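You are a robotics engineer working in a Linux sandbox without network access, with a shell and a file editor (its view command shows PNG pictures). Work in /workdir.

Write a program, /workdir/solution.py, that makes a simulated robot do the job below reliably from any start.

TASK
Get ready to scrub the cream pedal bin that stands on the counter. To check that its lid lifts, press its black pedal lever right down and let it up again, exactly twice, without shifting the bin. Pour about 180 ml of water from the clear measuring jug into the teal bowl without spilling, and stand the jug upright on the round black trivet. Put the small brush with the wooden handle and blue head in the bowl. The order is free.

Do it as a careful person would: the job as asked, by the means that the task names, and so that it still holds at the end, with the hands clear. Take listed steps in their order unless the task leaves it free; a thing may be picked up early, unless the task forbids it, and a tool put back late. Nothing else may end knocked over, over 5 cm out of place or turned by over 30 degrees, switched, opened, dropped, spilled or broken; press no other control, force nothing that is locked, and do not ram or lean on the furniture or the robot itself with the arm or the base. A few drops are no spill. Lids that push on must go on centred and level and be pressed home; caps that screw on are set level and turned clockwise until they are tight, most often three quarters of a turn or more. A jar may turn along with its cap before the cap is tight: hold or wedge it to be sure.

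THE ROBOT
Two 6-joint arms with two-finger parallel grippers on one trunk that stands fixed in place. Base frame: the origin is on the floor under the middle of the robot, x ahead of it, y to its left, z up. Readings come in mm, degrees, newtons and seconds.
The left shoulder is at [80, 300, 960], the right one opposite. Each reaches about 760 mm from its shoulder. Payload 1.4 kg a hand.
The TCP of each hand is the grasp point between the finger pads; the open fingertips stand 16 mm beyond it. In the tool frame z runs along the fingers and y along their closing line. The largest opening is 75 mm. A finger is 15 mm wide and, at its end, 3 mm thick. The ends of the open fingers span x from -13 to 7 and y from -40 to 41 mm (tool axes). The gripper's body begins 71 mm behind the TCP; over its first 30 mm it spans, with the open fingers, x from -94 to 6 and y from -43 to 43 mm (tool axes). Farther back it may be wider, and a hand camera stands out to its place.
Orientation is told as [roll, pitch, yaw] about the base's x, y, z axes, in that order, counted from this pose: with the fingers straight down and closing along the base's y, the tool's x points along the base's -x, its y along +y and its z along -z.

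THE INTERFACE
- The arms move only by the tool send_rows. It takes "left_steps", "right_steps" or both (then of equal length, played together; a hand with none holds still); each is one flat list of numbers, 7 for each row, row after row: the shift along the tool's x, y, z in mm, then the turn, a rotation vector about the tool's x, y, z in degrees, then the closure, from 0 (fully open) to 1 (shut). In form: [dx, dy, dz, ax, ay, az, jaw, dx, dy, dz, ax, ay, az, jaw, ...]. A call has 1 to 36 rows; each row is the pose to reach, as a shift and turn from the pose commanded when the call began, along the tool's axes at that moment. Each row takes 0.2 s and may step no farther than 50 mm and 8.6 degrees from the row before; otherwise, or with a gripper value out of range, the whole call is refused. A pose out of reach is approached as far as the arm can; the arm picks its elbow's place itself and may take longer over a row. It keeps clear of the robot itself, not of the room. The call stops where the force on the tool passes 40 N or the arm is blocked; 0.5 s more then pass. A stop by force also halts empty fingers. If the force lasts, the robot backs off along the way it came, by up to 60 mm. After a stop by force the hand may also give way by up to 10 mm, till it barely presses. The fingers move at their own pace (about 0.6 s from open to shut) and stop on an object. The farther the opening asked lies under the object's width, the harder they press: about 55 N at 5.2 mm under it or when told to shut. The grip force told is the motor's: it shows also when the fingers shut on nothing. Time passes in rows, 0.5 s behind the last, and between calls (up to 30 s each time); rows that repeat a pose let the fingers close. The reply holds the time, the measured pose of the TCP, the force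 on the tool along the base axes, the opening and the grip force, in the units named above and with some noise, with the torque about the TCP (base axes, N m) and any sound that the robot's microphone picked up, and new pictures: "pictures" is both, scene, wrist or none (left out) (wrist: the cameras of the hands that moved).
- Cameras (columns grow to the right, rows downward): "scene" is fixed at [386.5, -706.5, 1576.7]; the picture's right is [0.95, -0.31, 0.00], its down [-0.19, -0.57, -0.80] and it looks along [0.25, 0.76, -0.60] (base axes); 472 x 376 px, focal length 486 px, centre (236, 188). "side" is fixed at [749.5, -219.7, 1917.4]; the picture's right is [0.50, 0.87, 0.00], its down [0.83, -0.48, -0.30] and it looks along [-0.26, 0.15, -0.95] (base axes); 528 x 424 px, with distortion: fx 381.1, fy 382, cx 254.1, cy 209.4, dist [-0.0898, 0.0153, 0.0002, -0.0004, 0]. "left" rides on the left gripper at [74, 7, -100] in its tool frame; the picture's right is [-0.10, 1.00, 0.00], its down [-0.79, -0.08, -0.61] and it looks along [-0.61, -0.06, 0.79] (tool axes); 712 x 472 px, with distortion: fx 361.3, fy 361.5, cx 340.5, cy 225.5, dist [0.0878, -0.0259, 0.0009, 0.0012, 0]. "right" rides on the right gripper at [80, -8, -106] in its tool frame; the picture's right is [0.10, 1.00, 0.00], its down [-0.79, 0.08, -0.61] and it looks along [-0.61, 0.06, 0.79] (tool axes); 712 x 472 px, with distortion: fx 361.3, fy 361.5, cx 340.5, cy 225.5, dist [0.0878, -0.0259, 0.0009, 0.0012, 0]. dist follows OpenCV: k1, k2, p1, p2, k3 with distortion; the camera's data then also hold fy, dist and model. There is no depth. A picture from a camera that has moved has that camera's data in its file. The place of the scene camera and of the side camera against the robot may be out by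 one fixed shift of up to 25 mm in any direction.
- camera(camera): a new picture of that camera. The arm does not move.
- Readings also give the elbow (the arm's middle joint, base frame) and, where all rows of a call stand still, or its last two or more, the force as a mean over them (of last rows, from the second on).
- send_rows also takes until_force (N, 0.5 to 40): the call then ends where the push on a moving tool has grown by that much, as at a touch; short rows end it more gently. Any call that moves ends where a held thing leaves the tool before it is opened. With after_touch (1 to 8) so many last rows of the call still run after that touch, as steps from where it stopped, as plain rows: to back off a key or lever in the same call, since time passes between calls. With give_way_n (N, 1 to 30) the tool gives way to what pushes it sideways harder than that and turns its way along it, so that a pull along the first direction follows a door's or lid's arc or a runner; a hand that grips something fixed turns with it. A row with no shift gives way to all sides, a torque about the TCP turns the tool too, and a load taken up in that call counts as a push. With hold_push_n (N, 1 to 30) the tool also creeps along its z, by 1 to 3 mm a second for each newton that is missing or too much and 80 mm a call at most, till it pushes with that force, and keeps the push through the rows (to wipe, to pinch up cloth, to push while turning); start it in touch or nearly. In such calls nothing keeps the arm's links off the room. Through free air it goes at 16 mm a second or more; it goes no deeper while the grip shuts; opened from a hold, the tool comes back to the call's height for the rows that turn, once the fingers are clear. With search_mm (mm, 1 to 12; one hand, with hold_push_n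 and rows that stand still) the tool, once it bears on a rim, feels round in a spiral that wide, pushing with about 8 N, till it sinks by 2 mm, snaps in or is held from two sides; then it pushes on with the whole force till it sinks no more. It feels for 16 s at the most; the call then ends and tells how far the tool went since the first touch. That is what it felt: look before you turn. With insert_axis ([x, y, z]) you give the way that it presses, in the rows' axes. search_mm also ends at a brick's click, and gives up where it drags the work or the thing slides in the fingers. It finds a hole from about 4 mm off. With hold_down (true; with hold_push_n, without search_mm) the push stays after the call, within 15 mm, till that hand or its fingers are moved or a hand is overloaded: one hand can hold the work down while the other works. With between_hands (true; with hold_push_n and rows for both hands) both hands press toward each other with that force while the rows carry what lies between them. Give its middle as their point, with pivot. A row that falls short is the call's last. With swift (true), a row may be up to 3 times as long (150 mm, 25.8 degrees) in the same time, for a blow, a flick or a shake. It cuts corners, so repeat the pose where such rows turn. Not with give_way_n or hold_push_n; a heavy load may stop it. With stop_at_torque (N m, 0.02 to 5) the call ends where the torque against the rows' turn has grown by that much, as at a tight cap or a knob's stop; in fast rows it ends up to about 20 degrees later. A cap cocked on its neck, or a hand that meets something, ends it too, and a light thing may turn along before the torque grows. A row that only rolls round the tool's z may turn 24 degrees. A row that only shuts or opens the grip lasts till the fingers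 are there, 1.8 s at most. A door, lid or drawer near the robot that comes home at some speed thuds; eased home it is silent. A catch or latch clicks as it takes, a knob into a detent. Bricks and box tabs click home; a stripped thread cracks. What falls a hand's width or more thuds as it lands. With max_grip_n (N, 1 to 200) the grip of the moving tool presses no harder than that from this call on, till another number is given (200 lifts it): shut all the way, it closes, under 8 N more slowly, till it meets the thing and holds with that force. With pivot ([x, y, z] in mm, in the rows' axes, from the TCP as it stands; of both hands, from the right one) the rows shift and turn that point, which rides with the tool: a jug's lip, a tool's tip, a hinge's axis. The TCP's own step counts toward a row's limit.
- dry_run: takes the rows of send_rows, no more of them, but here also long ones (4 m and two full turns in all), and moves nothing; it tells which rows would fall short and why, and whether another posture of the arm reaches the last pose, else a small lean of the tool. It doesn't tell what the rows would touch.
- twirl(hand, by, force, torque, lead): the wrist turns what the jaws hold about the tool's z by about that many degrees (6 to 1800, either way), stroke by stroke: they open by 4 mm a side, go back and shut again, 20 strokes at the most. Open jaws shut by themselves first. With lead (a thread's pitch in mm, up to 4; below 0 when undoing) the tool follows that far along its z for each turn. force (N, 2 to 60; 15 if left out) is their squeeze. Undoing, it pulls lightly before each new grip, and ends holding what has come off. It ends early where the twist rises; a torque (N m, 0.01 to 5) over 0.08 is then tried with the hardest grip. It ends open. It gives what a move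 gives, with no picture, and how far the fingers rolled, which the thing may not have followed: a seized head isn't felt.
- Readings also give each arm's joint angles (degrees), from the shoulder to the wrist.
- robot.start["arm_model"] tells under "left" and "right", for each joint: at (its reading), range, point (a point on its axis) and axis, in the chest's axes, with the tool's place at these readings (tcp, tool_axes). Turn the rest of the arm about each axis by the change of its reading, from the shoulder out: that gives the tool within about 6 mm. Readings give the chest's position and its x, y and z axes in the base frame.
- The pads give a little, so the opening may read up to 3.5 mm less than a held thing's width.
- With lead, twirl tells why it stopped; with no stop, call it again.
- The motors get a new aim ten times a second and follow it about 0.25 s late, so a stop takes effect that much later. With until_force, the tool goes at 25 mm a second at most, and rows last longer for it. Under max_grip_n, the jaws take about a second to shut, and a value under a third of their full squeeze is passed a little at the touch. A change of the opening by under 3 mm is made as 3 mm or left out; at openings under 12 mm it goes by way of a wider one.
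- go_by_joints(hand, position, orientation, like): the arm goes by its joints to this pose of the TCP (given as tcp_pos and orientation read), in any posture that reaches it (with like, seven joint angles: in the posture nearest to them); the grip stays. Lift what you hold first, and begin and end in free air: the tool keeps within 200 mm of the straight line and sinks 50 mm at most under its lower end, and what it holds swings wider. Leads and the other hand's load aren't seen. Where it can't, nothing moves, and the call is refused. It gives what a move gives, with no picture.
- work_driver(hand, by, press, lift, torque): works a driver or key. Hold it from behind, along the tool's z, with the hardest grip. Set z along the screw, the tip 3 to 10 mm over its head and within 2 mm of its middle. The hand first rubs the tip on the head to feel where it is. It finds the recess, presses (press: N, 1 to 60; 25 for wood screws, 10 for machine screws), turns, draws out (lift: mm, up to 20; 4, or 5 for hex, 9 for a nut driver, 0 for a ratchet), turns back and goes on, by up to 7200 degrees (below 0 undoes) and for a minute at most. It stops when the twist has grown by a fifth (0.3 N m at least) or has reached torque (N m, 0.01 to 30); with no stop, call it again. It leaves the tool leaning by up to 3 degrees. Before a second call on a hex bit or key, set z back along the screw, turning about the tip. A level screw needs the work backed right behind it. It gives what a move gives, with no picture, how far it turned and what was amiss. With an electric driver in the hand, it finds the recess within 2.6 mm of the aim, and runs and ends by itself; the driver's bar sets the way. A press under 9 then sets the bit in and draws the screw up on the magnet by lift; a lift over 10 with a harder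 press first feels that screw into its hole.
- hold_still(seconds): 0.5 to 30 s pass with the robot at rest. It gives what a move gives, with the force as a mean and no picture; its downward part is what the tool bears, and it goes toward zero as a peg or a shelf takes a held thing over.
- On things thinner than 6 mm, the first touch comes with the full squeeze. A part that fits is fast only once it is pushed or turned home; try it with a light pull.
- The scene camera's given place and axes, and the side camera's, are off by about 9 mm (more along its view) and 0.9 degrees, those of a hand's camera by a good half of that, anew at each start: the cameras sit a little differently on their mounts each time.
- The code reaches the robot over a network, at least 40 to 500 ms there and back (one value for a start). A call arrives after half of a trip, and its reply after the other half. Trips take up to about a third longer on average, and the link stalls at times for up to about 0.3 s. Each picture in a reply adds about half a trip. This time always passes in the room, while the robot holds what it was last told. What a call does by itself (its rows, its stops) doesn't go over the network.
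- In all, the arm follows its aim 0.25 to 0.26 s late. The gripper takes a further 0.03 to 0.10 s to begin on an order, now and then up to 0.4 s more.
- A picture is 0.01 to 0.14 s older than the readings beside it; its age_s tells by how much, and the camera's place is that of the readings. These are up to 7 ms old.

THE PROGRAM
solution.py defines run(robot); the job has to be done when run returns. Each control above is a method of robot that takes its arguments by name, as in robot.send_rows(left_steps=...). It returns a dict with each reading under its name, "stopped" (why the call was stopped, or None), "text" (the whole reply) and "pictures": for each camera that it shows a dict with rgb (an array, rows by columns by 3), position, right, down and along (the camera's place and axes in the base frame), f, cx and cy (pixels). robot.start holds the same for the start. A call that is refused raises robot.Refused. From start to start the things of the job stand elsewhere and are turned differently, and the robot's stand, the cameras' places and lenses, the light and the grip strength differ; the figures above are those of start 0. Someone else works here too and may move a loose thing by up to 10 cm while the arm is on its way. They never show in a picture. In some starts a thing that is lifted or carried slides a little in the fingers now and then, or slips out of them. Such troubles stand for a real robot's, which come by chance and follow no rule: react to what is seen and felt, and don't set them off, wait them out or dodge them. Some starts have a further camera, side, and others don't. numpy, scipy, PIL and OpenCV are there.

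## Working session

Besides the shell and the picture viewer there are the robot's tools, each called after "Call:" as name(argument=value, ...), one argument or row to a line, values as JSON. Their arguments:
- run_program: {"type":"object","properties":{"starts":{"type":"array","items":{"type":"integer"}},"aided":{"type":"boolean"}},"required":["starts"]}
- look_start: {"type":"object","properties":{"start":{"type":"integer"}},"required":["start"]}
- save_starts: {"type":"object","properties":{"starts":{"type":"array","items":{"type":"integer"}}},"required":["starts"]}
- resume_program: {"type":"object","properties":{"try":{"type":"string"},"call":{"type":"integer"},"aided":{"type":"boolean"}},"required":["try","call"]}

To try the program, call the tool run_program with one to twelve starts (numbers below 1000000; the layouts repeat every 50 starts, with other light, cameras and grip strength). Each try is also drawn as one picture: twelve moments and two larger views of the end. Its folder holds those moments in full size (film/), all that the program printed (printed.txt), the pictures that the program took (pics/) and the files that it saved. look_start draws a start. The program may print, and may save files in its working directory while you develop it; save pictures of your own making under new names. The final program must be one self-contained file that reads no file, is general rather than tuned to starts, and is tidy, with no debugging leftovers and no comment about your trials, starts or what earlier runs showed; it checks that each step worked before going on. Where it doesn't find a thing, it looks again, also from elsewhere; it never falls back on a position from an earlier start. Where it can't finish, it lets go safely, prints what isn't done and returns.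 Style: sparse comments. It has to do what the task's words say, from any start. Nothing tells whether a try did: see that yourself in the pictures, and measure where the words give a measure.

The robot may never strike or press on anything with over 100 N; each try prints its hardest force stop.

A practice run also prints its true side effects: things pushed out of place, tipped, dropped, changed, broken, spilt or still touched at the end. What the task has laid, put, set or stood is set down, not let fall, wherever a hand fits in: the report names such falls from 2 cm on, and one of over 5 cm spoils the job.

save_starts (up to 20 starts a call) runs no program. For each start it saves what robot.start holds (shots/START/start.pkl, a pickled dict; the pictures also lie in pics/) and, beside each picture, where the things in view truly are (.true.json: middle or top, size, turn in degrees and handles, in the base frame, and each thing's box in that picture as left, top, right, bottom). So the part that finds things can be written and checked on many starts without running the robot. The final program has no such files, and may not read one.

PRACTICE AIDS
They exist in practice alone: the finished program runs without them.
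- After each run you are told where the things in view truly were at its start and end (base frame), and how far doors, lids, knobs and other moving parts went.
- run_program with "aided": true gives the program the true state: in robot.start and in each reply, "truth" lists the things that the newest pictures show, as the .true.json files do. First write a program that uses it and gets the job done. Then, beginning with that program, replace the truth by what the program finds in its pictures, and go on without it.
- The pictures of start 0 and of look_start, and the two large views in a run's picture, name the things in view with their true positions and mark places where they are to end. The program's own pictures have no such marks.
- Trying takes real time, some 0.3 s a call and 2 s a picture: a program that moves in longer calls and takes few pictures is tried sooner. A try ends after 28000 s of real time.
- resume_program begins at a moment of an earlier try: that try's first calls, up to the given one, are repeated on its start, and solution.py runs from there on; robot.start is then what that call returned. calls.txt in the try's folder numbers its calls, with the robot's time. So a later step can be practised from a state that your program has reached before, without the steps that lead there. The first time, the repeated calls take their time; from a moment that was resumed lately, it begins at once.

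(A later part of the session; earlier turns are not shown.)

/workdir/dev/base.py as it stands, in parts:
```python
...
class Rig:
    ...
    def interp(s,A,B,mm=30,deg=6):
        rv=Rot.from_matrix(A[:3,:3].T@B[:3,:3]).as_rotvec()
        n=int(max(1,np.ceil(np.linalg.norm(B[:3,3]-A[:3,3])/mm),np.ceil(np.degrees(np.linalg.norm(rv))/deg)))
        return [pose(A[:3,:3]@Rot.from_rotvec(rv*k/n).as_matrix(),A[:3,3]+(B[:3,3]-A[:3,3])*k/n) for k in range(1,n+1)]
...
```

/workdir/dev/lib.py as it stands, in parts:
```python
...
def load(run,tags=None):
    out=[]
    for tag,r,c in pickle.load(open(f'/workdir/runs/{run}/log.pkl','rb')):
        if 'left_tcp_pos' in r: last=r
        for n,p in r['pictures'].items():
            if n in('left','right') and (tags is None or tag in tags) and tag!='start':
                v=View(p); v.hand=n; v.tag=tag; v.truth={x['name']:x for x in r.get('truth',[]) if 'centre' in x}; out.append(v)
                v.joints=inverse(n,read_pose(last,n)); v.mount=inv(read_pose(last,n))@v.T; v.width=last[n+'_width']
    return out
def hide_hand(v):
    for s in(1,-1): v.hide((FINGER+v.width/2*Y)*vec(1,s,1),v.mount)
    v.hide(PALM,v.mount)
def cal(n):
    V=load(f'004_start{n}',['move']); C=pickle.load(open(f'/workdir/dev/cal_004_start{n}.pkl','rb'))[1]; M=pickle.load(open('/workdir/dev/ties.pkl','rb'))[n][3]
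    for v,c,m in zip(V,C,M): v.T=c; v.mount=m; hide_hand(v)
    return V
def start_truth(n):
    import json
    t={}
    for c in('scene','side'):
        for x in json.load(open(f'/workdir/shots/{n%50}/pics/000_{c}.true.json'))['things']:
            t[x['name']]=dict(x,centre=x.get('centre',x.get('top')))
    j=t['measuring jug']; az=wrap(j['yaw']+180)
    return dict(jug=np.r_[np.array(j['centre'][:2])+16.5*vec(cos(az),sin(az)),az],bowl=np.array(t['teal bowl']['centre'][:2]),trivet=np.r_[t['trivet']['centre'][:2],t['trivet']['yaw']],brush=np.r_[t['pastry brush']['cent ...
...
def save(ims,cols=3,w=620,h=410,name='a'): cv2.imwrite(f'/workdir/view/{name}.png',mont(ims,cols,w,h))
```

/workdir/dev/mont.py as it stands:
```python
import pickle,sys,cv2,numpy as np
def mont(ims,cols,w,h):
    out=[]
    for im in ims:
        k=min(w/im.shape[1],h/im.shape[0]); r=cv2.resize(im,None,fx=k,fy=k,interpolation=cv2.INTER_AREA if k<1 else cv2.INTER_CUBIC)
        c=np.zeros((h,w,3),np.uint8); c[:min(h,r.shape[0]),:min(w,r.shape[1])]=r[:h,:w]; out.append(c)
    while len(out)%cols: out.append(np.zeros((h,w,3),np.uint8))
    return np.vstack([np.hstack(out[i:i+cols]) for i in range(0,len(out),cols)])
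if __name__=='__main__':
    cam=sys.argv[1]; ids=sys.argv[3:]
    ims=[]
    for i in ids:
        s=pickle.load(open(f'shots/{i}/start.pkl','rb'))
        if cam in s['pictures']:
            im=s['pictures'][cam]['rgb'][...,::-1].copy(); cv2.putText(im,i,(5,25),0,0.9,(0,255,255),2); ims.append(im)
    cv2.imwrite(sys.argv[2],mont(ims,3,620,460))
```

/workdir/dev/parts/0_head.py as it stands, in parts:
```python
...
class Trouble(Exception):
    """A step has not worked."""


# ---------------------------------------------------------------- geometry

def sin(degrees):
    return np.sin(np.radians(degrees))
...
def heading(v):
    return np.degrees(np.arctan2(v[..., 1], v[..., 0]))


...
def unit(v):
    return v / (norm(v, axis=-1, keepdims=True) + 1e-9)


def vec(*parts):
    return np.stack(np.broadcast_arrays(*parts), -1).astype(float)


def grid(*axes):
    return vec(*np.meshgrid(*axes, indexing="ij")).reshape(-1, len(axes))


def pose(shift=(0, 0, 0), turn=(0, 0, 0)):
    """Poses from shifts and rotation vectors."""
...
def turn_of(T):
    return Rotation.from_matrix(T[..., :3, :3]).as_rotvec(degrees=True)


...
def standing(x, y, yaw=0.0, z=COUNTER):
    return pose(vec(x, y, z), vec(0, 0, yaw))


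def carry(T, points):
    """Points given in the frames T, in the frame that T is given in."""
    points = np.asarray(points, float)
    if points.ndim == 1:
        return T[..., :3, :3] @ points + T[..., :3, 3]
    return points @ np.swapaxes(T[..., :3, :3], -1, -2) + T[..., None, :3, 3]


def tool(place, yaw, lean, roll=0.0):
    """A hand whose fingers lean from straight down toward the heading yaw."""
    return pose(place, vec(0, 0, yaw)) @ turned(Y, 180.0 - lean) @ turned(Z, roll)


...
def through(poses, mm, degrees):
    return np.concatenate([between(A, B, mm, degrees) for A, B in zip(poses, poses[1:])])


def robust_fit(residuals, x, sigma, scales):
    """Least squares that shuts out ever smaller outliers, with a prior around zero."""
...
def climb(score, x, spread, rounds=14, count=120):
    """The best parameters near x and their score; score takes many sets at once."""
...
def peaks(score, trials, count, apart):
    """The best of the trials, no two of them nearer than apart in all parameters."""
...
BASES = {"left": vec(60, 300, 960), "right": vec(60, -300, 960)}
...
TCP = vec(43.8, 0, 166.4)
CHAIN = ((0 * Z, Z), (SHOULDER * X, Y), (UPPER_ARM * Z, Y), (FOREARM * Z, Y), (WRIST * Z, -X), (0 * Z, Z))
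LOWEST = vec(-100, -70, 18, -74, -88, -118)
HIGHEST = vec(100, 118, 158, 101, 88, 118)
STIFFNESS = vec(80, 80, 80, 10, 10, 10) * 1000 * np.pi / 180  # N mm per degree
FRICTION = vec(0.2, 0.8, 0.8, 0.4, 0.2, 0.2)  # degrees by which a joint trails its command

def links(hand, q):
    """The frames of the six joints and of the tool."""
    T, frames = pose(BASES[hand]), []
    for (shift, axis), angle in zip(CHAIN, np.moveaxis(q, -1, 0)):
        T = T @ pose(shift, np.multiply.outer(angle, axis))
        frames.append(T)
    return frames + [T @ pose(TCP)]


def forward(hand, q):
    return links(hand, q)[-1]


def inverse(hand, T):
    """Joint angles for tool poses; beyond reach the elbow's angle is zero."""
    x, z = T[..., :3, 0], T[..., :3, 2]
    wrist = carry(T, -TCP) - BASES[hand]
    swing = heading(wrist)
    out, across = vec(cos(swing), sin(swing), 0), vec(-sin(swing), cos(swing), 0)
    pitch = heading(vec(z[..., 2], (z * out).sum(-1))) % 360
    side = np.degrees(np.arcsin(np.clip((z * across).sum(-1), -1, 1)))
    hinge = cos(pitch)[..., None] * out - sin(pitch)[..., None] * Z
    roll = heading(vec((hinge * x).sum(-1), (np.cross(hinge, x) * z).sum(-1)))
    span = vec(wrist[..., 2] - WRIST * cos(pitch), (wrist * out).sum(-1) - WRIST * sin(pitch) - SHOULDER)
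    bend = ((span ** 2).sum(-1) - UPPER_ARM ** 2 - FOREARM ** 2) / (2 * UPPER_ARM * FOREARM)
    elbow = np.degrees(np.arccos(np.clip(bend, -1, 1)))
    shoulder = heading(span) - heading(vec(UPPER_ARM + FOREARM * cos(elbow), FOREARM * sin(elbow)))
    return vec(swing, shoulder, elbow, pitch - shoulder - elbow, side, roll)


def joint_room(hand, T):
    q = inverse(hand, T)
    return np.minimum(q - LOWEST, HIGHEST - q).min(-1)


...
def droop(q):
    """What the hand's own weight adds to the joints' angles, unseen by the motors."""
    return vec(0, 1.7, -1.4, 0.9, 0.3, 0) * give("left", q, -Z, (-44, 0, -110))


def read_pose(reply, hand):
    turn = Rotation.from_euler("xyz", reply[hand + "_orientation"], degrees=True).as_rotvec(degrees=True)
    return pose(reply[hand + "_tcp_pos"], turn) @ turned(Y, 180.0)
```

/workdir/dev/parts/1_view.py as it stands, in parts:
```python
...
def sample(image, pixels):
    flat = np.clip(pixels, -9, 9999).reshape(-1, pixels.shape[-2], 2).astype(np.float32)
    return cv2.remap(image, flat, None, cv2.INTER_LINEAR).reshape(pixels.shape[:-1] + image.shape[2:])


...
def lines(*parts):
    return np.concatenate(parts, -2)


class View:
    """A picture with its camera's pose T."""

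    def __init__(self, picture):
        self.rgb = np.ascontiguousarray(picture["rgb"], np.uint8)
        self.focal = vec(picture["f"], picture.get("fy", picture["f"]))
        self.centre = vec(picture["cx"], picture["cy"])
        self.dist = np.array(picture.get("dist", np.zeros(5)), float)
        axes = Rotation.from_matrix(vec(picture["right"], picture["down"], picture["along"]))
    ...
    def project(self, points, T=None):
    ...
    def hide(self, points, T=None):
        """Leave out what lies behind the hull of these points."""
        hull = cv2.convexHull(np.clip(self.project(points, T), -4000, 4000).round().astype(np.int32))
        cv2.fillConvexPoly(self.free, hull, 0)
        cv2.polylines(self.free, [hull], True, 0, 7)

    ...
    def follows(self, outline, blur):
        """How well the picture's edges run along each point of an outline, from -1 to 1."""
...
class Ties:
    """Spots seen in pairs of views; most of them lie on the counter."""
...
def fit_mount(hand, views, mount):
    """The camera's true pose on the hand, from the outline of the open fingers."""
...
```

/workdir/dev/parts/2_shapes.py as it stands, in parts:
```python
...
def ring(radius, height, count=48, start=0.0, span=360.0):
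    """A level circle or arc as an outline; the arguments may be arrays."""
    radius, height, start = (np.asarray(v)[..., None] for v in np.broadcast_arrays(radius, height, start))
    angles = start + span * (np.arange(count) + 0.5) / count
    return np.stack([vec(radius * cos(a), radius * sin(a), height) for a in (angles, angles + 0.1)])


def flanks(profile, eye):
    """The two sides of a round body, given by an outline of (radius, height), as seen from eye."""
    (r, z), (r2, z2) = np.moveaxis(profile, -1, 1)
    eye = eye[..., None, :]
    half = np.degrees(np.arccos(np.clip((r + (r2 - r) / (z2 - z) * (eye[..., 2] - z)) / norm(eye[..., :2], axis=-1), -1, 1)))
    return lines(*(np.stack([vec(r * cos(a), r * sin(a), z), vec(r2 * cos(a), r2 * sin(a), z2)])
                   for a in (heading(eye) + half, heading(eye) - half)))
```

View /workdir/view/a.png

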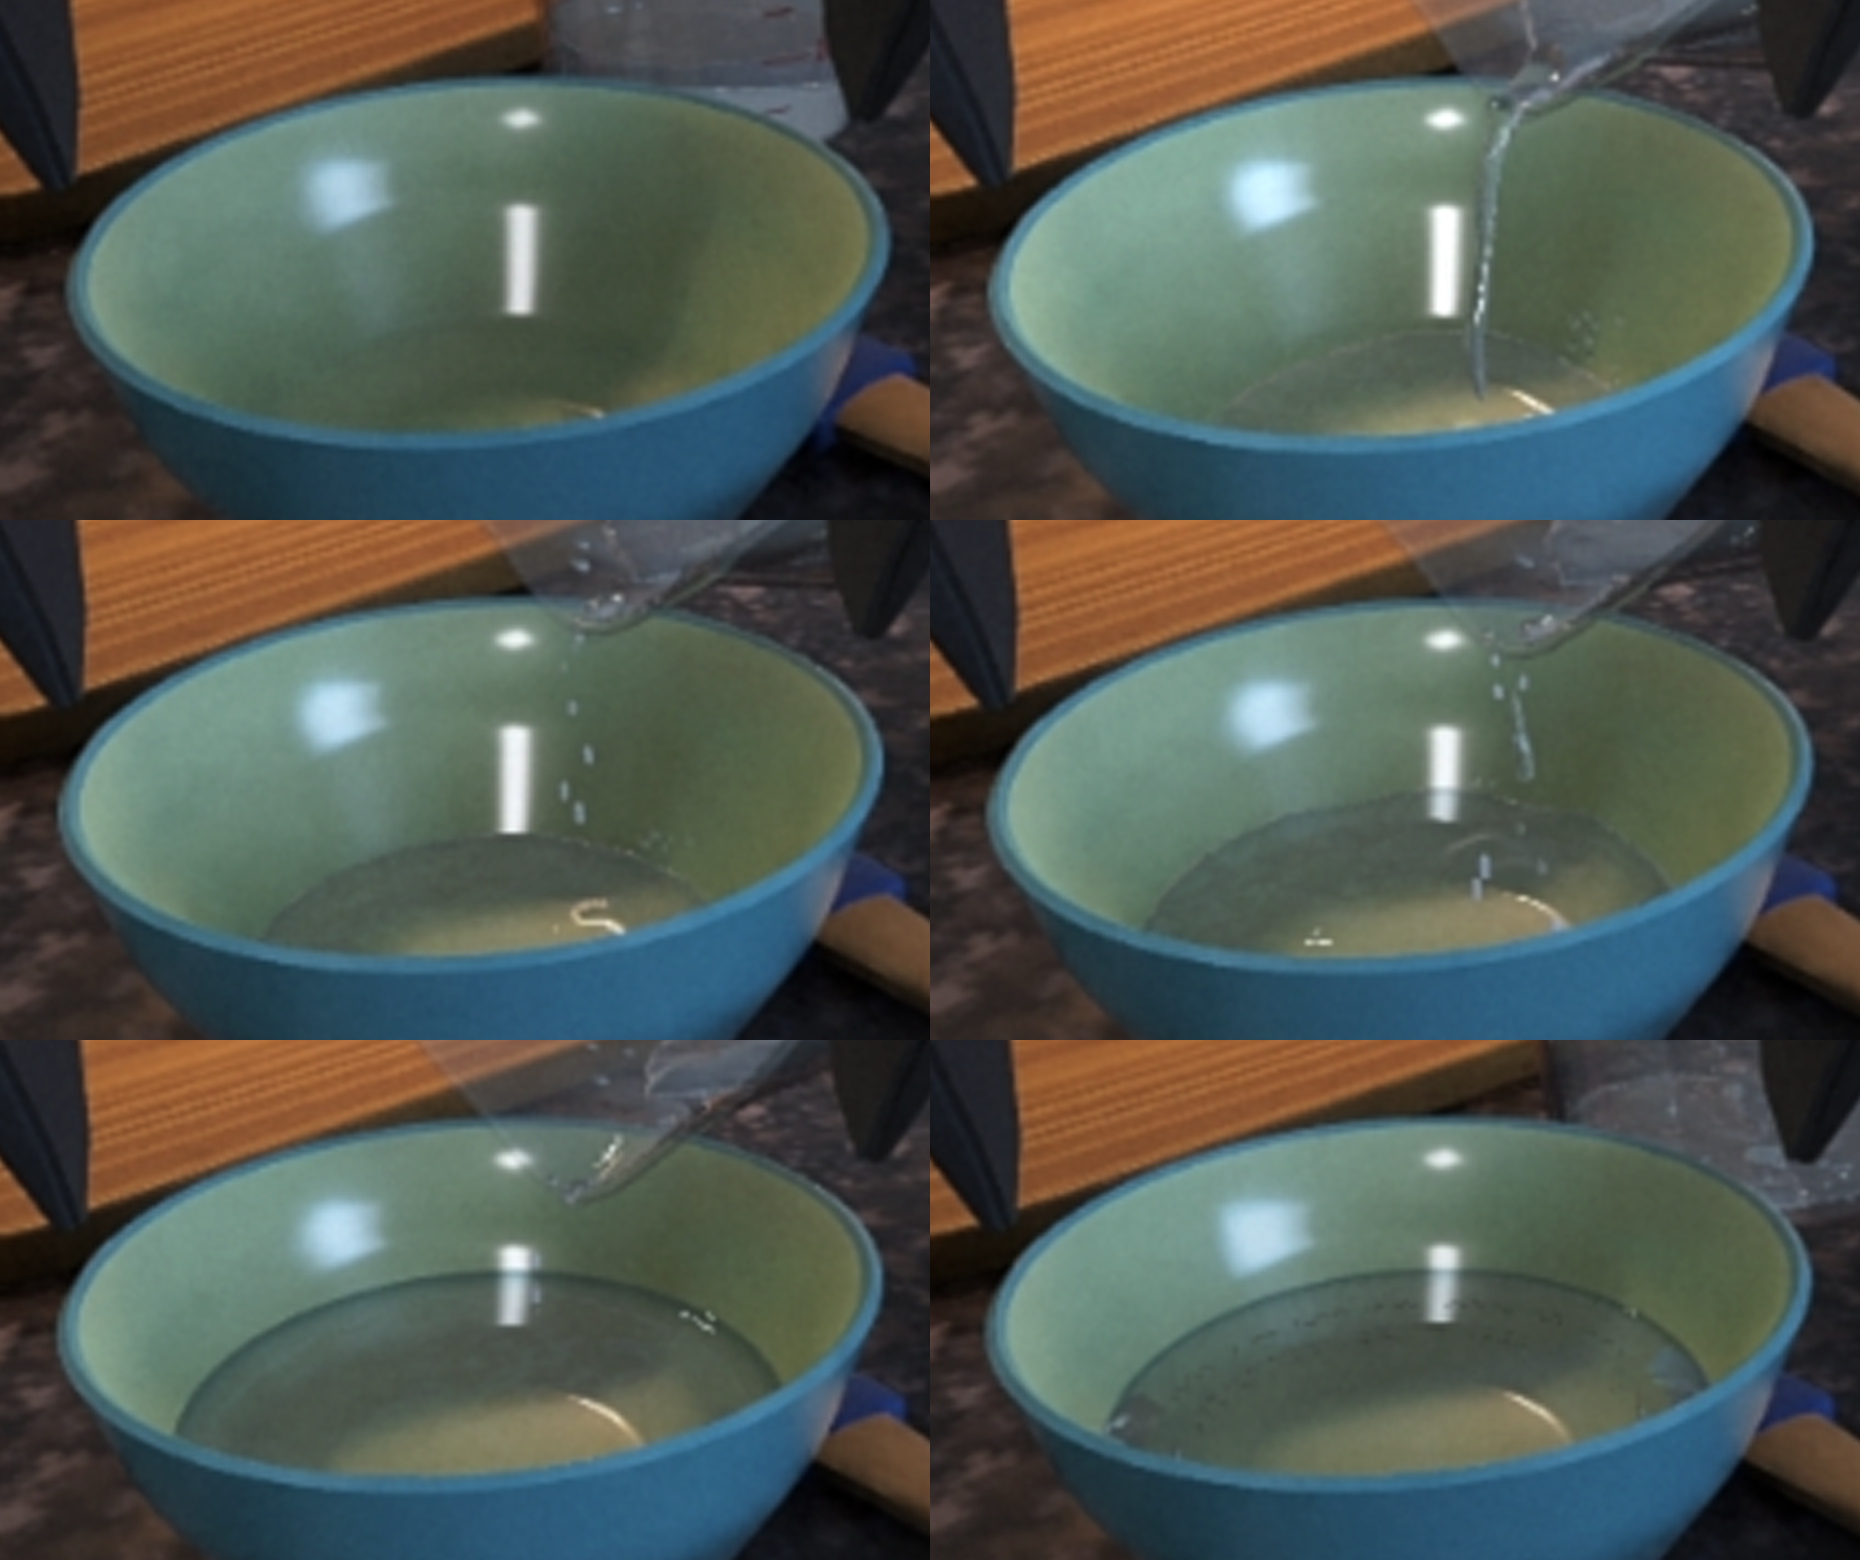

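```bash
cd /workdir/dev && cat > t12.py <<'E'
from lib import *
np.set_printoptions(precision=2)
def radial(v,T,z=66):
    r=np.arange(70,84,.25); c=sample(v.rgb.astype(np.float32),v.project(carry(T,ring(r,z,60)[0]))); return r,c
def rimscore(v,T,r,z,d=1.2):
    img=v.__dict__.setdefault('teal',cv2.GaussianBlur(np.log((v.rgb[...,2]+8.)/(v.rgb[...,0]+8.)).astype(np.float32),(0,0),.6))
    here,ahead=v.project(carry(T,ring(r,z,90))); n=unit(ahead-here)[...,::-1]*vec(1,-1)*d
    return np.tanh(3*(sample(img,here-n)-sample(img,here+n))).mean(-1)
V=[v for v in load('006_start0') if v.hand=='left']
x0,C=pickle.load(open('cal_004_start0.pkl','rb')); M=pickle.load(open('ties.pkl','rb'))[0][3][-1]
for v in V:
    v.mount=M; v.T=forward('left',v.joints+x0[:6]+droop(v.joints))@M; hide_hand(v)
    x,s=climb(lambda x:v.follows(carry(standing(x[:,0],x[:,1]),ring(77,66,80)),3).mean(-1),[630,-20],[6,6])
    def tube(x):
        T=standing(x[:,0],x[:,1],0,915+x[:,2]); o=carry(T,ring(77.2,65.2,90)); n=unit(np.cross(o[1]-o[0],o[0]-v.eye))*x[:,3,None,None]
        return v.follows(lines(o+n,o-n),.6).mean(-1)
    x,s=climb(tube,[*x,0,1.8],[2,2,2,.2],20); T=standing(x[0],x[1],0,915+x[2]); a=heading(T[:3,3]-v.eye)
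    f=lambda w:v.follows(carry(T,ring(w[:,0],w[:,1],60,a-85,170)),.6).mean(-1)
    w=peaks(f,grid(np.arange(30,70,.5),np.arange(8,50,.25)),1,1)[0]; w,q=climb(f,w,[1,1])
    print(v.tag,x,round(s,2),w,round(q,2))
for n,h in ((5,'right'),(2,'right'),(8,'right'),(5,'left')):
    V=[v for v in cal(n) if v.hand==h]; B=start_truth(n)['bowl']
    x,s=climb(lambda x:sum(v.follows(carry(standing(x[:,0],x[:,1]),ring(77,66,80)),3).mean(-1) for v in V),B,[6,6])
    def tube(x,v):
        T=standing(x[:,0],x[:,1]); o=carry(T,ring(x[:,2],x[:,3],90)); n=unit(np.cross(o[1]-o[0],o[0]-v.eye))*1.8
        return v.follows(lines(o+n,o-n),.6).mean(-1)
    x,s=climb(lambda x:sum(tube(x,v) for v in V),[*x,77,65],[1,1,1,1],20); T=standing(x[0],x[1]); out=[]
    for z in(14,20,28,36,44,52,58):
        def f(w):
            zz=z+np.linspace(-3,3,5)+vec(0,.1)[:,None,None]; prof=vec(w[:,0,None]+w[:,1,None]*(zz-z),zz)
            return sum(v.follows(carry(T,flanks(prof,carry(inv(T),v.eye))),.6).mean(-1) for v in V)
        out.append(climb(f,[np.interp(z,[10,30,65],[42,62,79]),np.interp(z,[10,30,65],[1.3,.7,.3])],[3,.1])[0][0])
    print(n,h,x,np.array(out))
E
python3 t12.py
```

```text
Traceback (most recent call last):
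  File "/workdir/dev/t12.py", line 13, in <module>
    x,s=climb(lambda x:v.follows(carry(standing(x[:,0],x[:,1]),ring(77,66,80)),3).mean(-1),[630,-20],[6,6])
        ~~~~~^^^^^^^^^^^^^^^^^^^^^^^^^^^^^^^^^^^^^^^^^^^^^^^^^^^^^^^^^^^^^^^^^^^^^^^^^^^^^^^^^^^^^^^^^^^^^^
  File "/workdir/dev/parts/0_head.py", line 117, in climb
    scores = score(trials)
  File "/workdir/dev/t12.py", line 13, in <lambda>
    x,s=climb(lambda x:v.follows(carry(standing(x[:,0],x[:,1]),ring(77,66,80)),3).mean(-1),[630,-20],[6,6])
                                 ~~~~~^^^^^^^^^^^^^^^^^^^^^^^^^^^^^^^^^^^^^^^^
  File "/workdir/dev/parts/0_head.py", line 80, in carry
    return points @ np.swapaxes(T[..., :3, :3], -1, -2) + T[..., None, :3, 3]
           ~~~~~~~^~~~~~~~~~~~~~~~~~~~~~~~~~~~~~~~~~~~~
ValueError: operands could not be broadcast together with remapped shapes [original->remapped]: (2,80,3)->(2,newaxis,newaxis) (122,3,3)->(122,newaxis,newaxis)  and requested shape (80,3)
```

```bash
cd /workdir/dev && python3 - <<'E'
s=open('parts/1_view.py').read()
s=s.replace('''class View:''','''def placed(T, outline):
    return np.stack([carry(T, points) for points in outline])


class View:''')
open('parts/1_view.py','w').write(s)
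s=open('t12.py').read()
s=s.replace('carry(standing','placed(standing').replace('carry(T,ring','placed(T,ring').replace('carry(T,flanks','placed(T,flanks')
open('t12.py','w').write(s)
E
python3 t12.py
```

```text
empty [628.72 -21.57   0.13   1.13] 0.53 [28.2  28.38] 0.18
flow55 [627.   -19.73   1.36   0.89] 0.53 [38.   23.11] 0.16
p55 [627.51 -19.89   0.96   1.  ] 0.53 [32.03 26.66] 0.15
flow58 [627.42 -19.7    0.96   1.02] 0.53 [29.37 27.96] 0.14
p58 [627.81 -19.67   0.85   1.02] 0.52 [31.72 27.04] 0.17
flow61 [627.77 -19.7    0.77   1.  ] 0.51 [35.7   4.69] 0.22
p61 [627.51 -19.23   1.11   1.01] 0.5 [40.29  9.03] 0.18
flow64 [627.25 -18.93   1.41   0.94] 0.51 [32.13 26.1 ] 0.21
p64 [627.9  -19.18   0.99   1.06] 0.51 [45.94 19.2 ] 0.29
flow67 [627.53 -19.17   1.26   1.  ] 0.51 [49.22 21.24] 0.24
p67 [627.34 -18.92   1.47   0.91] 0.52 [49.61 23.29] 0.24
flow70 [627.84 -19.14   0.83   1.  ] 0.51 [51.68 24.53] 0.36
p70 [627.76 -18.98   1.08   0.97] 0.52 [53.09 26.52] 0.4
flow73 [627.76 -19.02   1.06   1.  ] 0.51 [53.96 28.13] 0.38
p73 [627.93 -19.03   0.99   1.03] 0.51 [56.7  28.09] 0.4
flow76 [627.68 -19.16   1.13   1.04] 0.51 [60.19 32.29] 0.56
p76 [627.84 -19.13   1.1    1.  ] 0.52 [60.89 33.19] 0.55
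flow79 [627.75 -19.15   1.24   1.  ] 0.51 [61.87 33.93] 0.57
p79 [628.23 -19.3    0.95   1.08] 0.51 [62.39 34.86] 0.58
full [628.15 -18.72   1.26   0.92] 0.52 [60.58 33.97] 0.53
5 right [628.87  28.37  76.98  65.94] [31.46 57.08 62.06 67.29 71.14 73.91 75.78]
2 right [526.17  21.54  76.31  65.41] [53.38 56.85 61.84 67.12 70.87 73.66 75.69]
8 right [545.5   17.29  77.14  65.79] [53.75 57.47 62.3  67.41 71.2  73.94 76.04]
5 left [643.42  30.58  77.9   65.11] [31.28 43.37 63.91 69.07 72.36 74.94 76.87]
```

```bash
cd /workdir/dev && cat > t13.py <<'E'
from lib import *
g=grid(np.arange(-60,60,1)+.5,np.arange(-60,60,1)+.5,np.arange(2,145,1)+.5); g=g[norm(g[:,:2],axis=1)<46.5+.0828*g[:,2]]
for lip in(58.5,62,65,68,71):
    print(lip,[ (t,int((((g[:,2]-145)*cos(t)-(g[:,0]-lip)*sin(t))<0).sum()/1000)) for t in(58,61,64,67,70,73,76,79,82,85)])
V=load('006_start0'); x0,C=pickle.load(open('cal_004_start0.pkl','rb')); M=pickle.load(open('ties.pkl','rb'))[0][3]
ims=[v.rgb[::-1,::-1,::-1].copy() for v in V if (v.hand,v.tag) in[('right','pre'),('right','at'),('right','lifted'),('right','p58'),('right','p76'),('right','up'),('left','p58'),('left','p76'),('right','back')]]
save(ims)
E
python3 t13.py
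```

```text
58.5 [(58, 419), (61, 353), (64, 289), (67, 230), (70, 176), (73, 127), (76, 84), (79, 46), (82, 17), (85, 0)]
62 [(58, 378), (61, 311), (64, 250), (67, 193), (70, 141), (73, 95), (76, 57), (79, 25), (82, 4), (85, 0)]
65 [(58, 344), (61, 278), (64, 218), (67, 163), (70, 114), (73, 72), (76, 38), (79, 12), (82, 0), (85, 0)]
68 [(58, 311), (61, 247), (64, 189), (67, 137), (70, 91), (73, 53), (76, 24), (79, 4), (82, 0), (85, 0)]
71 [(58, 280), (61, 218), (64, 162), (67, 113), (70, 70), (73, 37), (76, 13), (79, 1), (82, 0), (85, 0)]
```

View /workdir/view/a.png

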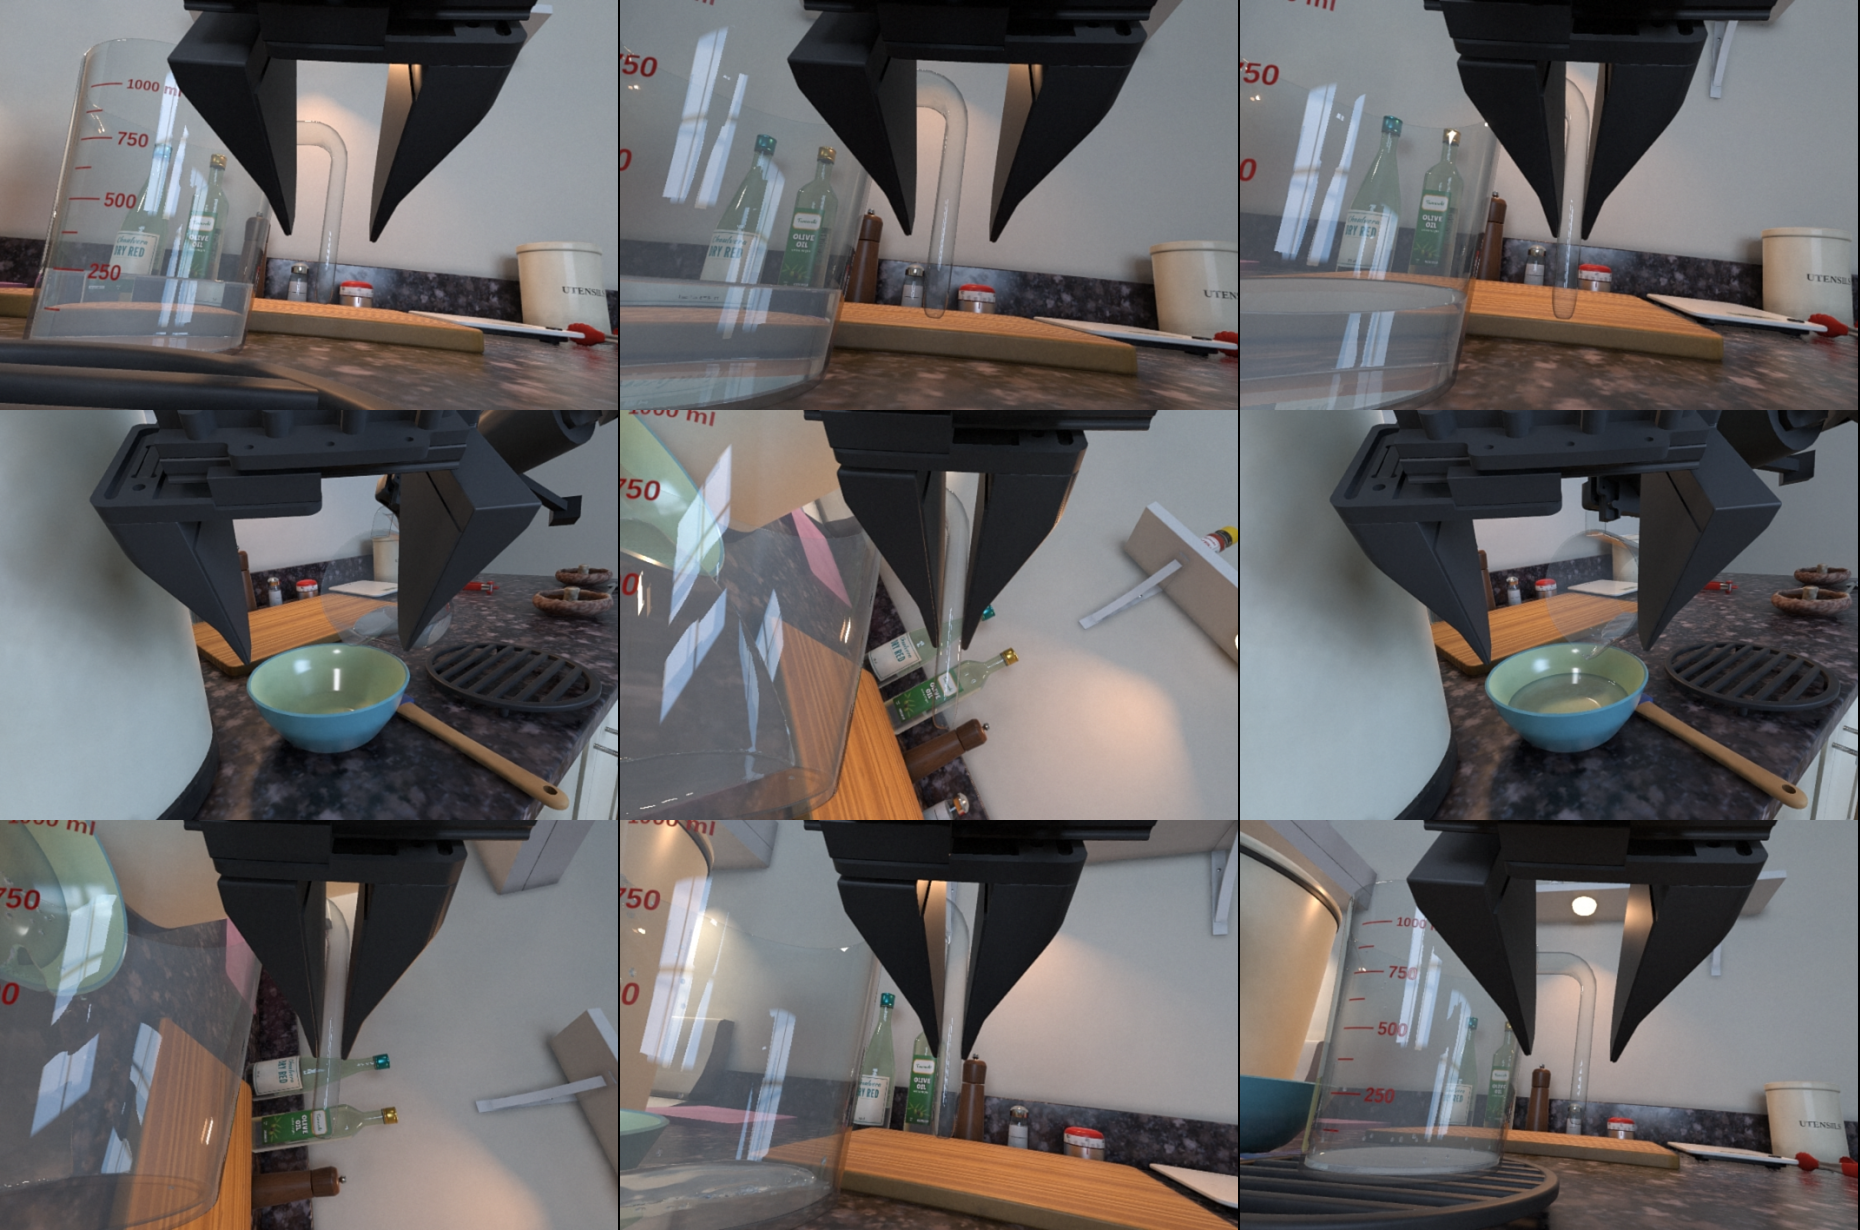

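```bash
cd /workdir/dev && cat ../runs/007_start0/printed.txt | cut -c1-190 | head -20
python3 - <<'E'
s=open('parts/0_head.py').read()
a=s.index('def links(')
s=s[:a]+'''def links(base, q):
    """The frames of the six joints and of the tool."""
    T, frames = pose(base), []
    for (shift, axis), angle in zip(CHAIN, np.moveaxis(q, -1, 0)):
        T = T @ pose(shift, np.multiply.outer(angle, axis))
        frames.append(T)
    return frames + [T @ pose(TCP)]


def forward(base, q):
    return links(base, q)[-1]


def inverse(base, T):
    """Joint angles for tool poses; beyond reach the elbow's angle is zero."""
    x, z = T[..., :3, 0], T[..., :3, 2]
    wrist = carry(T, -TCP) - base
'''+s[s.index('    swing = heading(wrist)'):s.index('def joint_room')]+'''def joint_room(q):
    return np.minimum(q - LOWEST, HIGHEST - q).min(-1)


def give(q, force, point):
    """How far the soft joints yield to a force on a point of the tool."""
    *joints, T = links(0 * Z, q)
    levers = [np.cross(J[..., :3, :3] @ axis, carry(T, point) - J[..., :3, 3]) for J, (_, axis) in zip(joints, CHAIN)]
    return vec(*((lever * force).sum(-1) for lever in levers)) / STIFFNESS


def droop(q):
    """What the hand's own weight adds to the joints' angles, unseen by the motors."""
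    return vec(0, 1.7, -1.4, 0.9, 0.3, 0) * give(q, -Z, (-44, 0, -110))


'''+s[s.index('def read_pose'):]
open('parts/0_head.py','w').write(s)
s=open('lib.py').read().replace("inverse(n,read","inverse(BASES[n],read")
open('lib.py','w').write(s)
E
cat > parts/3_arm.py <<'E'


# -------------------------------------------------------------------- arms

JOINT_DOUBT = vec(0.6, 0.6, 0.6, 1.5, 1.5, 4.0)
BASE_DOUBT = vec(3, 3, 1)
PLAY = vec(0.2, 0.12, 0.12, 0.2, 0.2, 0.3)


class Arm:
    """One arm, steered by its true joint angles: its sag and friction are allowed for."""

    def __init__(self, robot, hand):
        self.robot, self.hand = robot, hand
        self.side = 1 if hand == "left" else -1
        self.base, self.offset, self.mount = BASES[hand], np.zeros(6), None
        self.trim, self.sense = np.zeros(6), np.zeros(6)
        self.force, self.force_at = 0 * Z, 0 * Z
        self.opening = 75.0
        self.held = self.hold = None
        self.read(robot.start)
        self.sent, self.aim = read_pose(robot.start, hand), self.q

    def read(self, reply):
        self.reading = read_pose(reply, self.hand)
        self.width = reply[self.hand + "_width"]
        joints = inverse(BASES[self.hand], self.reading)
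        self.joints = joints + droop(joints)

    @property
    def q(self):
        return self.joints + self.offset

    @property
    def T(self):
        return forward(self.base, self.q)

    def solve(self, T):
        return inverse(self.base, T)

    def play(self, way, forces=None, **options):
        """Go through joint angles, a row each, against the forces expected on the tool."""
        senses = []
        for q in way:
            self.sense = np.clip(self.sense + (q - self.aim) / 0.3, -1, 1)
            self.aim = q
            senses.append(self.sense)
        yields = give(way, self.force if forces is None else forces, self.force_at)
        orders = way - self.offset - droop(way) - yields + self.trim + FRICTION * np.array(senses)
        poses = list(forward(BASES[self.hand], orders))
        poses = through([self.sent] + poses + poses[-1:], 48, 8.3)
        for part in np.array_split(poses, -(-len(poses) // 36)):
            steps = inv(self.sent) @ part
            rows = np.c_[steps[:, :3, 3], turn_of(steps), np.full(len(part), 1 - self.opening / 75)]
            reply = self.robot.send_rows(**{self.hand + "_steps": rows.ravel().tolist()}, **options)
            self.read(reply)
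            self.sent = part[-1]
            if reply["stopped"]:
                self.sent, self.aim = self.reading, self.q
                raise Stopped(f"the {self.hand} arm stopped: {reply['stopped']}")

    def stay(self, rows=1, **options):
        self.play(np.tile(self.aim, (rows, 1)), **options)

    def move(self, *poses, mm=25, degrees=5):
        """Go along straight lines."""
        way = self.solve(through([forward(self.base, self.aim), *poses], mm, degrees))
        if joint_room(way[-1]) < -6:
            raise Trouble(f"the {self.hand} arm cannot reach there")
        self.play(way)

    def settle(self, mm=1.2, degrees=0.5):
        """Trim the orders until the arm stands where it is aimed."""
        for _ in range(6):
            miss = inv(forward(self.base, self.aim)) @ self.T
            if norm(miss[:3, 3]) < mm and norm(turn_of(miss)) < degrees:
                break
            lag = np.where(abs(self.aim - self.q) > 0.07, self.aim - self.q, 0)
            back = lag * self.sense < 0
            self.trim = np.clip(self.trim + lag * np.where(back, 0.5, 1), -4 * FRICTION - 1, 4 * FRICTION + 1)
            self.sense = np.where(back, self.sense + 1.4 * np.sign(lag), self.sense).clip(-1, 1)
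            self.stay()

    def grip(self, opening, **options):
        self.opening = opening
        self.stay(6, **options)

    def picture(self):
        view = View(self.robot.camera(camera=self.hand)["pictures"][self.hand])
        view.arm, view.joints, view.width = self, self.joints, self.width
        view.mount = inv(self.reading) @ view.T
        return view

    def adopt(self, view):
        """Give a picture of this arm its true mount, and leave the hand out of it."""
        view.mount = self.mount
        view.T = forward(self.base, view.joints + self.offset) @ self.mount
        view.hide(PALM, self.mount)
        for side in (1, -1):
            view.hide((FINGER + view.width / 2 * Y) * vec(1, side, 1), self.mount)


def apartness(a, b):
    return norm(a.eye - b.eye) + 400 * norm(a.T[:3, 2] - b.T[:3, 2])


def calibrate(arms, views):
    """Find the errors of the arms' readings, and the views' true poses, from spots that the views share."""
    which = np.array([arms.index(view.arm) for view in views])
    joints, mounts = np.array([v.joints for v in views]), np.array([v.mount for v in views])
    bases = np.array([BASES[arm.hand] for arm in arms])
    apart = np.array([[apartness(a, b) for a in views] for b in views])
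    pairs = {tuple(sorted((a, b))) for a in range(len(views)) for b in np.argsort(apart[a])[1:6]}
    ties = Ties(views, sorted(pairs))
    if len(ties.rays) < 100:
        return

    def cameras(x):
        errors, play = x[:18].reshape(2, 9)[which], x[18:].reshape(-1, 6)
        return forward(bases[which] + errors[:, 6:], joints + errors[:, :6] + play) @ mounts

    sigma = np.r_[np.tile(np.r_[JOINT_DOUBT, BASE_DOUBT], 2), np.tile(PLAY, len(views))]
    x = robust_fit(lambda x: ties.errors(cameras(x), False), 0 * sigma, sigma, (60, 20, 6))
    x = robust_fit(lambda x: ties.errors(cameras(x)), x, sigma, (16, 10, 6, 4, 2.5, 1.5, 1.2, 1))
    for arm, base, errors in zip(arms, bases, x[:18].reshape(2, 9)):
        arm.aim = arm.aim + errors[:6] - arm.offset
        arm.offset, arm.base = errors[:6], base + errors[6:]
    for view, T in zip(views, cameras(x)):
        view.T = T
    return x, ties
E
python3 - <<'E'
s=open('/workdir/dev/parts/0_head.py').read()
s=s.replace('''    """A step has not worked."""
''','''    """A step has not worked."""


class Stopped(Trouble):
    """The robot has ended a move by itself."""
''')
open('/workdir/dev/parts/0_head.py','w').write(s)
E
cat > spy.py <<'E'


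# ---- dev only
import pickle, time, traceback
np.set_printoptions(precision=1, suppress=True, linewidth=200)
VIEWS = []; LOG = []; TAG = ['']
_picture = Arm.picture
def _pic(self):
    v = _picture(self); v.tag = TAG[0]; v.n = len(LOG); v.truth = LOG[-1][2].get('truth'); VIEWS.append(v); return v
Arm.picture = _pic
class Spy:
    def __init__(s, robot): s.r = robot; s.start = robot.start; s.Refused = robot.Refused
    def __getattr__(s, n):
        def f(**kw):
            r = getattr(s.r, n)(**kw); LOG.append((n, {k: v for k, v in kw.items() if 'steps' not in k}, {k: v for k, v in r.items() if k != 'pictures'})); return r
        return f
_run = run
def run(robot):
    t = time.process_time()
    try: _run(Spy(robot))
    finally:
        pickle.dump(([dict({k: x for k, x in v.__dict__.items() if k not in ('arm', 'blurred', 'edges', 'features', 'free', 'tints')}, hand=v.arm.hand, free=v.free > 0) for v in VIEWS], LOG), open('views.pkl', 'wb'))
        print('cpu', round(time.process_time() - t), 'calls', len(LOG), 'pics', len(VIEWS))
E
cat > e6.py <<'E'

SURVEY = (((290, 300, 1100), 0, 25, 0), ((280, 330, 1050), -20, 38, 15), ((270, 200, 1150), 15, 32, -15),
          ((290, 80, 1110), 20, 28, 0), ((280, 0, 1080), -15, 33, -20))
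def run(robot):
    arms = [Arm(robot, h) for h in BASES]; views = []
    for arm in arms:
        T = arm.T; arm.move(pose((-10, 0, max(0, 970 - T[2, 3]))) @ T, tool((290, 300 * arm.side, 1100), 0, 25))
    for arm in arms:
        own = []
        for (x, y, z), yaw, lean, roll in SURVEY:
            arm.move(tool((x, y * arm.side, z), yaw * arm.side, lean, roll * arm.side)); own.append(arm.picture())
            print(arm.hand, 'lag', (10*(arm.aim - arm.q)).round(), arm.sense)
        arm.move(tool((290, 300 * arm.side, 1100), 0, 25))
        arm.mount = fit_mount(arm.hand, own, own[0].mount)
        for v in own: arm.adopt(v)
        views += own
    x, ties = calibrate(arms, views)
    arm = arms[1]
    _stay = arm.stay
    def stay(*a, **k):
        _stay(*a, **k); print('   ', (10*(arm.aim - arm.q)).round(), arm.sense, (arm.T - forward(arm.base, arm.aim))[:3, 3])
    arm.stay = stay
    for T in (tool((420, -280, 1120), 0, 60), tool((450, -280, 1120), 0, 60), tool((450, -280, 1100), 0, 60)):
        arm.move(T); print('lag', (10*(arm.aim - arm.q)).round(), arm.sense, (arm.T - T)[:3, 3]); arm.settle()
    print(x[:18].reshape(2, 9), len(ties.rays), np.median(abs(ties.errors(np.array([v.T for v in views])))))
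E
cat >> lib.py <<'E'
def views(run):
    D,L=pickle.load(open(f'/workdir/runs/{run}/views.pkl','rb')); out=[]
    for d in D:
        v=View.__new__(View); v.__dict__.update(d); v.free=v.free.astype(np.float32); v.blurred={}; out.append(v)
    return out,L
E
python3 -c "
from lib import *
exec(open('e6.py').read())
for (x,y,z),a,b,c in SURVEY: q=inverse(BASES['left'],tool((x,y,z),a,b,c)); print(q,joint_room(q))
"; cat parts/*.py e6.py spy.py > ../solution.py
```

```text
(array([ 30.07087551,  15.17903792,  84.0858752 ,  39.82146997,
        20.65840269, -22.15039575]), np.float64(422.05729751232553))
 left t 10.8 pos [545.7, 199.7, 984.1] err [-4.3 -0.3 -0.9] [-0.1  0.3  0.1] F [-5.6, 0.4, -1.5] [0.03, 0.06, 0.04] w 0.0 41.9
2 tip [554.4 200.5 965.8] [0.4, -43.2, -0.3] [-2.8, 1.3, 0.3] [-0.1 -0.7 -0.1 -0.3  0.1 -0.2] -0.0 -0.0 [720.0, 200.0, 1087.0] None
3 tip [554.2 200.6 964.1] [0.5, -43.1, -0.4] [0.1, -1.2, 5.0] [-0.1 -1.1 -1.5  0.1  0.3 -0.1] 0.0 -0.0 [720.0, 200.0, 1087.0] None
4 tip [554.1 200.3 963.8] [0.4, -43.3, -0.4] [1.3, -0.3, 7.1] [-0.1 -1.6 -1.6 -0.9  0.3 -0.1] 0.0 -0.0 [720.0, 200.0, 1087.0] None
6 tip [553.7 200.2 963.1] [0.4, -43.5, -0.5] [0.2, -1.2, 9.6] [-0.1 -2.6 -1.7 -3.   0.5  0. ] 0.0 -0.0 [720.0, 200.0, 1087.0] None
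8 tip [553.5 200.4 962.3] [0.4, -43.6, -0.6] [-2.1, 0.0, 9.6] [-0.1 -3.4 -2.  -5.   0.6  0.1] 0.0 -0.0 [720.0, 200.0, 1087.0] None
10 tip [553.2 199.7 961.6] [0.3, -43.5, -0.5] [-2.1, 0.0, 12.2] [-0.2 -4.1 -2.7 -6.4  0.8 -0. ] 0.0 0.0 [720.0, 200.0, 1087.0] None
12 tip [552.4 200.1 960.5] [0.4, -43.3, -0.6] [-2.4, 0.2, 12.6] [-0.2 -4.8 -3.3 -7.9  1.   0. ] 0.1 0.5 [720.0, 200.0, 1087.0] None
14 tip [551.5 200.5 954.1] [0.6, -42.5, -0.7] [-3.1, -0.5, 13.1] [-0.1 -5.  -3.9 -9.3  1.1  0. ] 1.2 12.8 [720.0, 200.0, 1087.0] None
16 tip [551.2 200.1 934.2] [0.9, -41.5, -1.0] [2.6, -0.4, 11.4] [ -0.2  -4.4  -3.5 -12.1   1.3   0. ] 5.5 None [720.0, 200.0, 1087.0] None
18 tip [538.6 202.6 918.5] [1.9, -38.6, -1.8] [-3.0, 0.3, 10.0] [-0.3 -5.8 -5.6 -8.6  1.5  0.1] -0.0 -0.0 [720.0, 200.0, 1087.0] None
20 tip [538.6 203.1 917.2] [1.9, -39.0, -1.6] [-8.0, 1.2, 16.6] [-0.3 -7.5 -7.7 -8.   1.9  0. ] -0.0 -0.0 [720.0, 200.0, 1087.0] None
22 tip [538.5 202.8 916.4] [1.9, -38.9, -1.7] [-8.6, 2.0, 17.5] [-0.3 -8.2 -8.4 -9.4  2.   0.1] -0.0 -0.0 [720.0, 200.0, 1087.0] None
18 tip [539.1 203.1 917.5] [1.8, -39.5, -1.6] [-7.9, 0.7, 15.9] [-0.3 -7.3 -6.8 -6.7  1.7  0.1] -0.0 -0.0 [720.0, 200.0, 1087.0] None
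14 tip [540.9 202.8 919.1] [1.7, -40.2, -1.5] [-6.7, 1.3, 7.4] [-0.3 -6.  -5.3 -4.3  1.4  0.1] -0.0 -0.0 [720.0, 200.0, 1087.0] None
10 tip [543.2 202.3 920.2] [1.7, -41.1, -1.6] [-7.7, 0.8, 6.1] [-0.3 -4.7 -3.5 -2.5  1.1  0.3] 0.0 -0.0 [720.0, 200.0, 1087.0] None
8 tip [543.6 202.2 920.8] [1.6, -41.4, -1.4] [-6.4, 0.1, 4.2] [-0.4 -4.1 -2.5 -1.4  1.   0.2] 0.0 -0.0 [720.0, 200.0, 1087.0] None
6 tip [544.1 202.2 921.6] [1.7, -41.6, -1.5] [-6.0, 0.0, 2.2] [-0.4 -3.4 -1.9  0.   0.9  0.3] -0.0 -0.0 [720.0, 200.0, 1087.0] None
[  0.  -15.9  76.8  94.1   0.    0. ] 6.941098167809187
[ 15.9 -31.9 102.1  77.5 -21.1  44.7] 23.48757637548961
[-33.2 -11.7  61.3 107.8  23.3 -58.5] -6.762572533472735
[-50.4  12.   46.3 111.5  26.3 -68.1] -10.504985462601695
[-57.9   6.8  63.1  84.7  21.8 -58. ] 16.329543870169772
```

```bash
cd /workdir/dev && sed -i 's/((270, 200, 1150), 15, 32, -15)/((280, 190, 1140), -8, 33, -15)/; s/((290, 80, 1110), 20, 28, 0)/((290, 90, 1080), 22, 36, 0)/' e6.py && python3 -c "
from lib import *
exec(open('e6.py').read())
for (x,y,z),a,b,c in SURVEY: q=inverse(BASES['left'],tool((x,y,z),a,b,c)); print(q,joint_room(q))
"; cat parts/*.py e6.py spy.py > ../solution.py
```

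```text
[  0.  -15.9  76.8  94.1   0.    0. ] 6.941098167809187
[ 15.9 -31.9 102.1  77.5 -21.1  44.7] 23.48757637548961
[-28.6 -15.4  68.5  95.6  11.1 -32.5] 5.4315007767781935
[-53.6   4.6  64.5 100.7  34.7 -72.4] 0.33748237697112415
[-57.9   6.8  63.1  84.7  21.8 -58. ] 16.329543870169772
```

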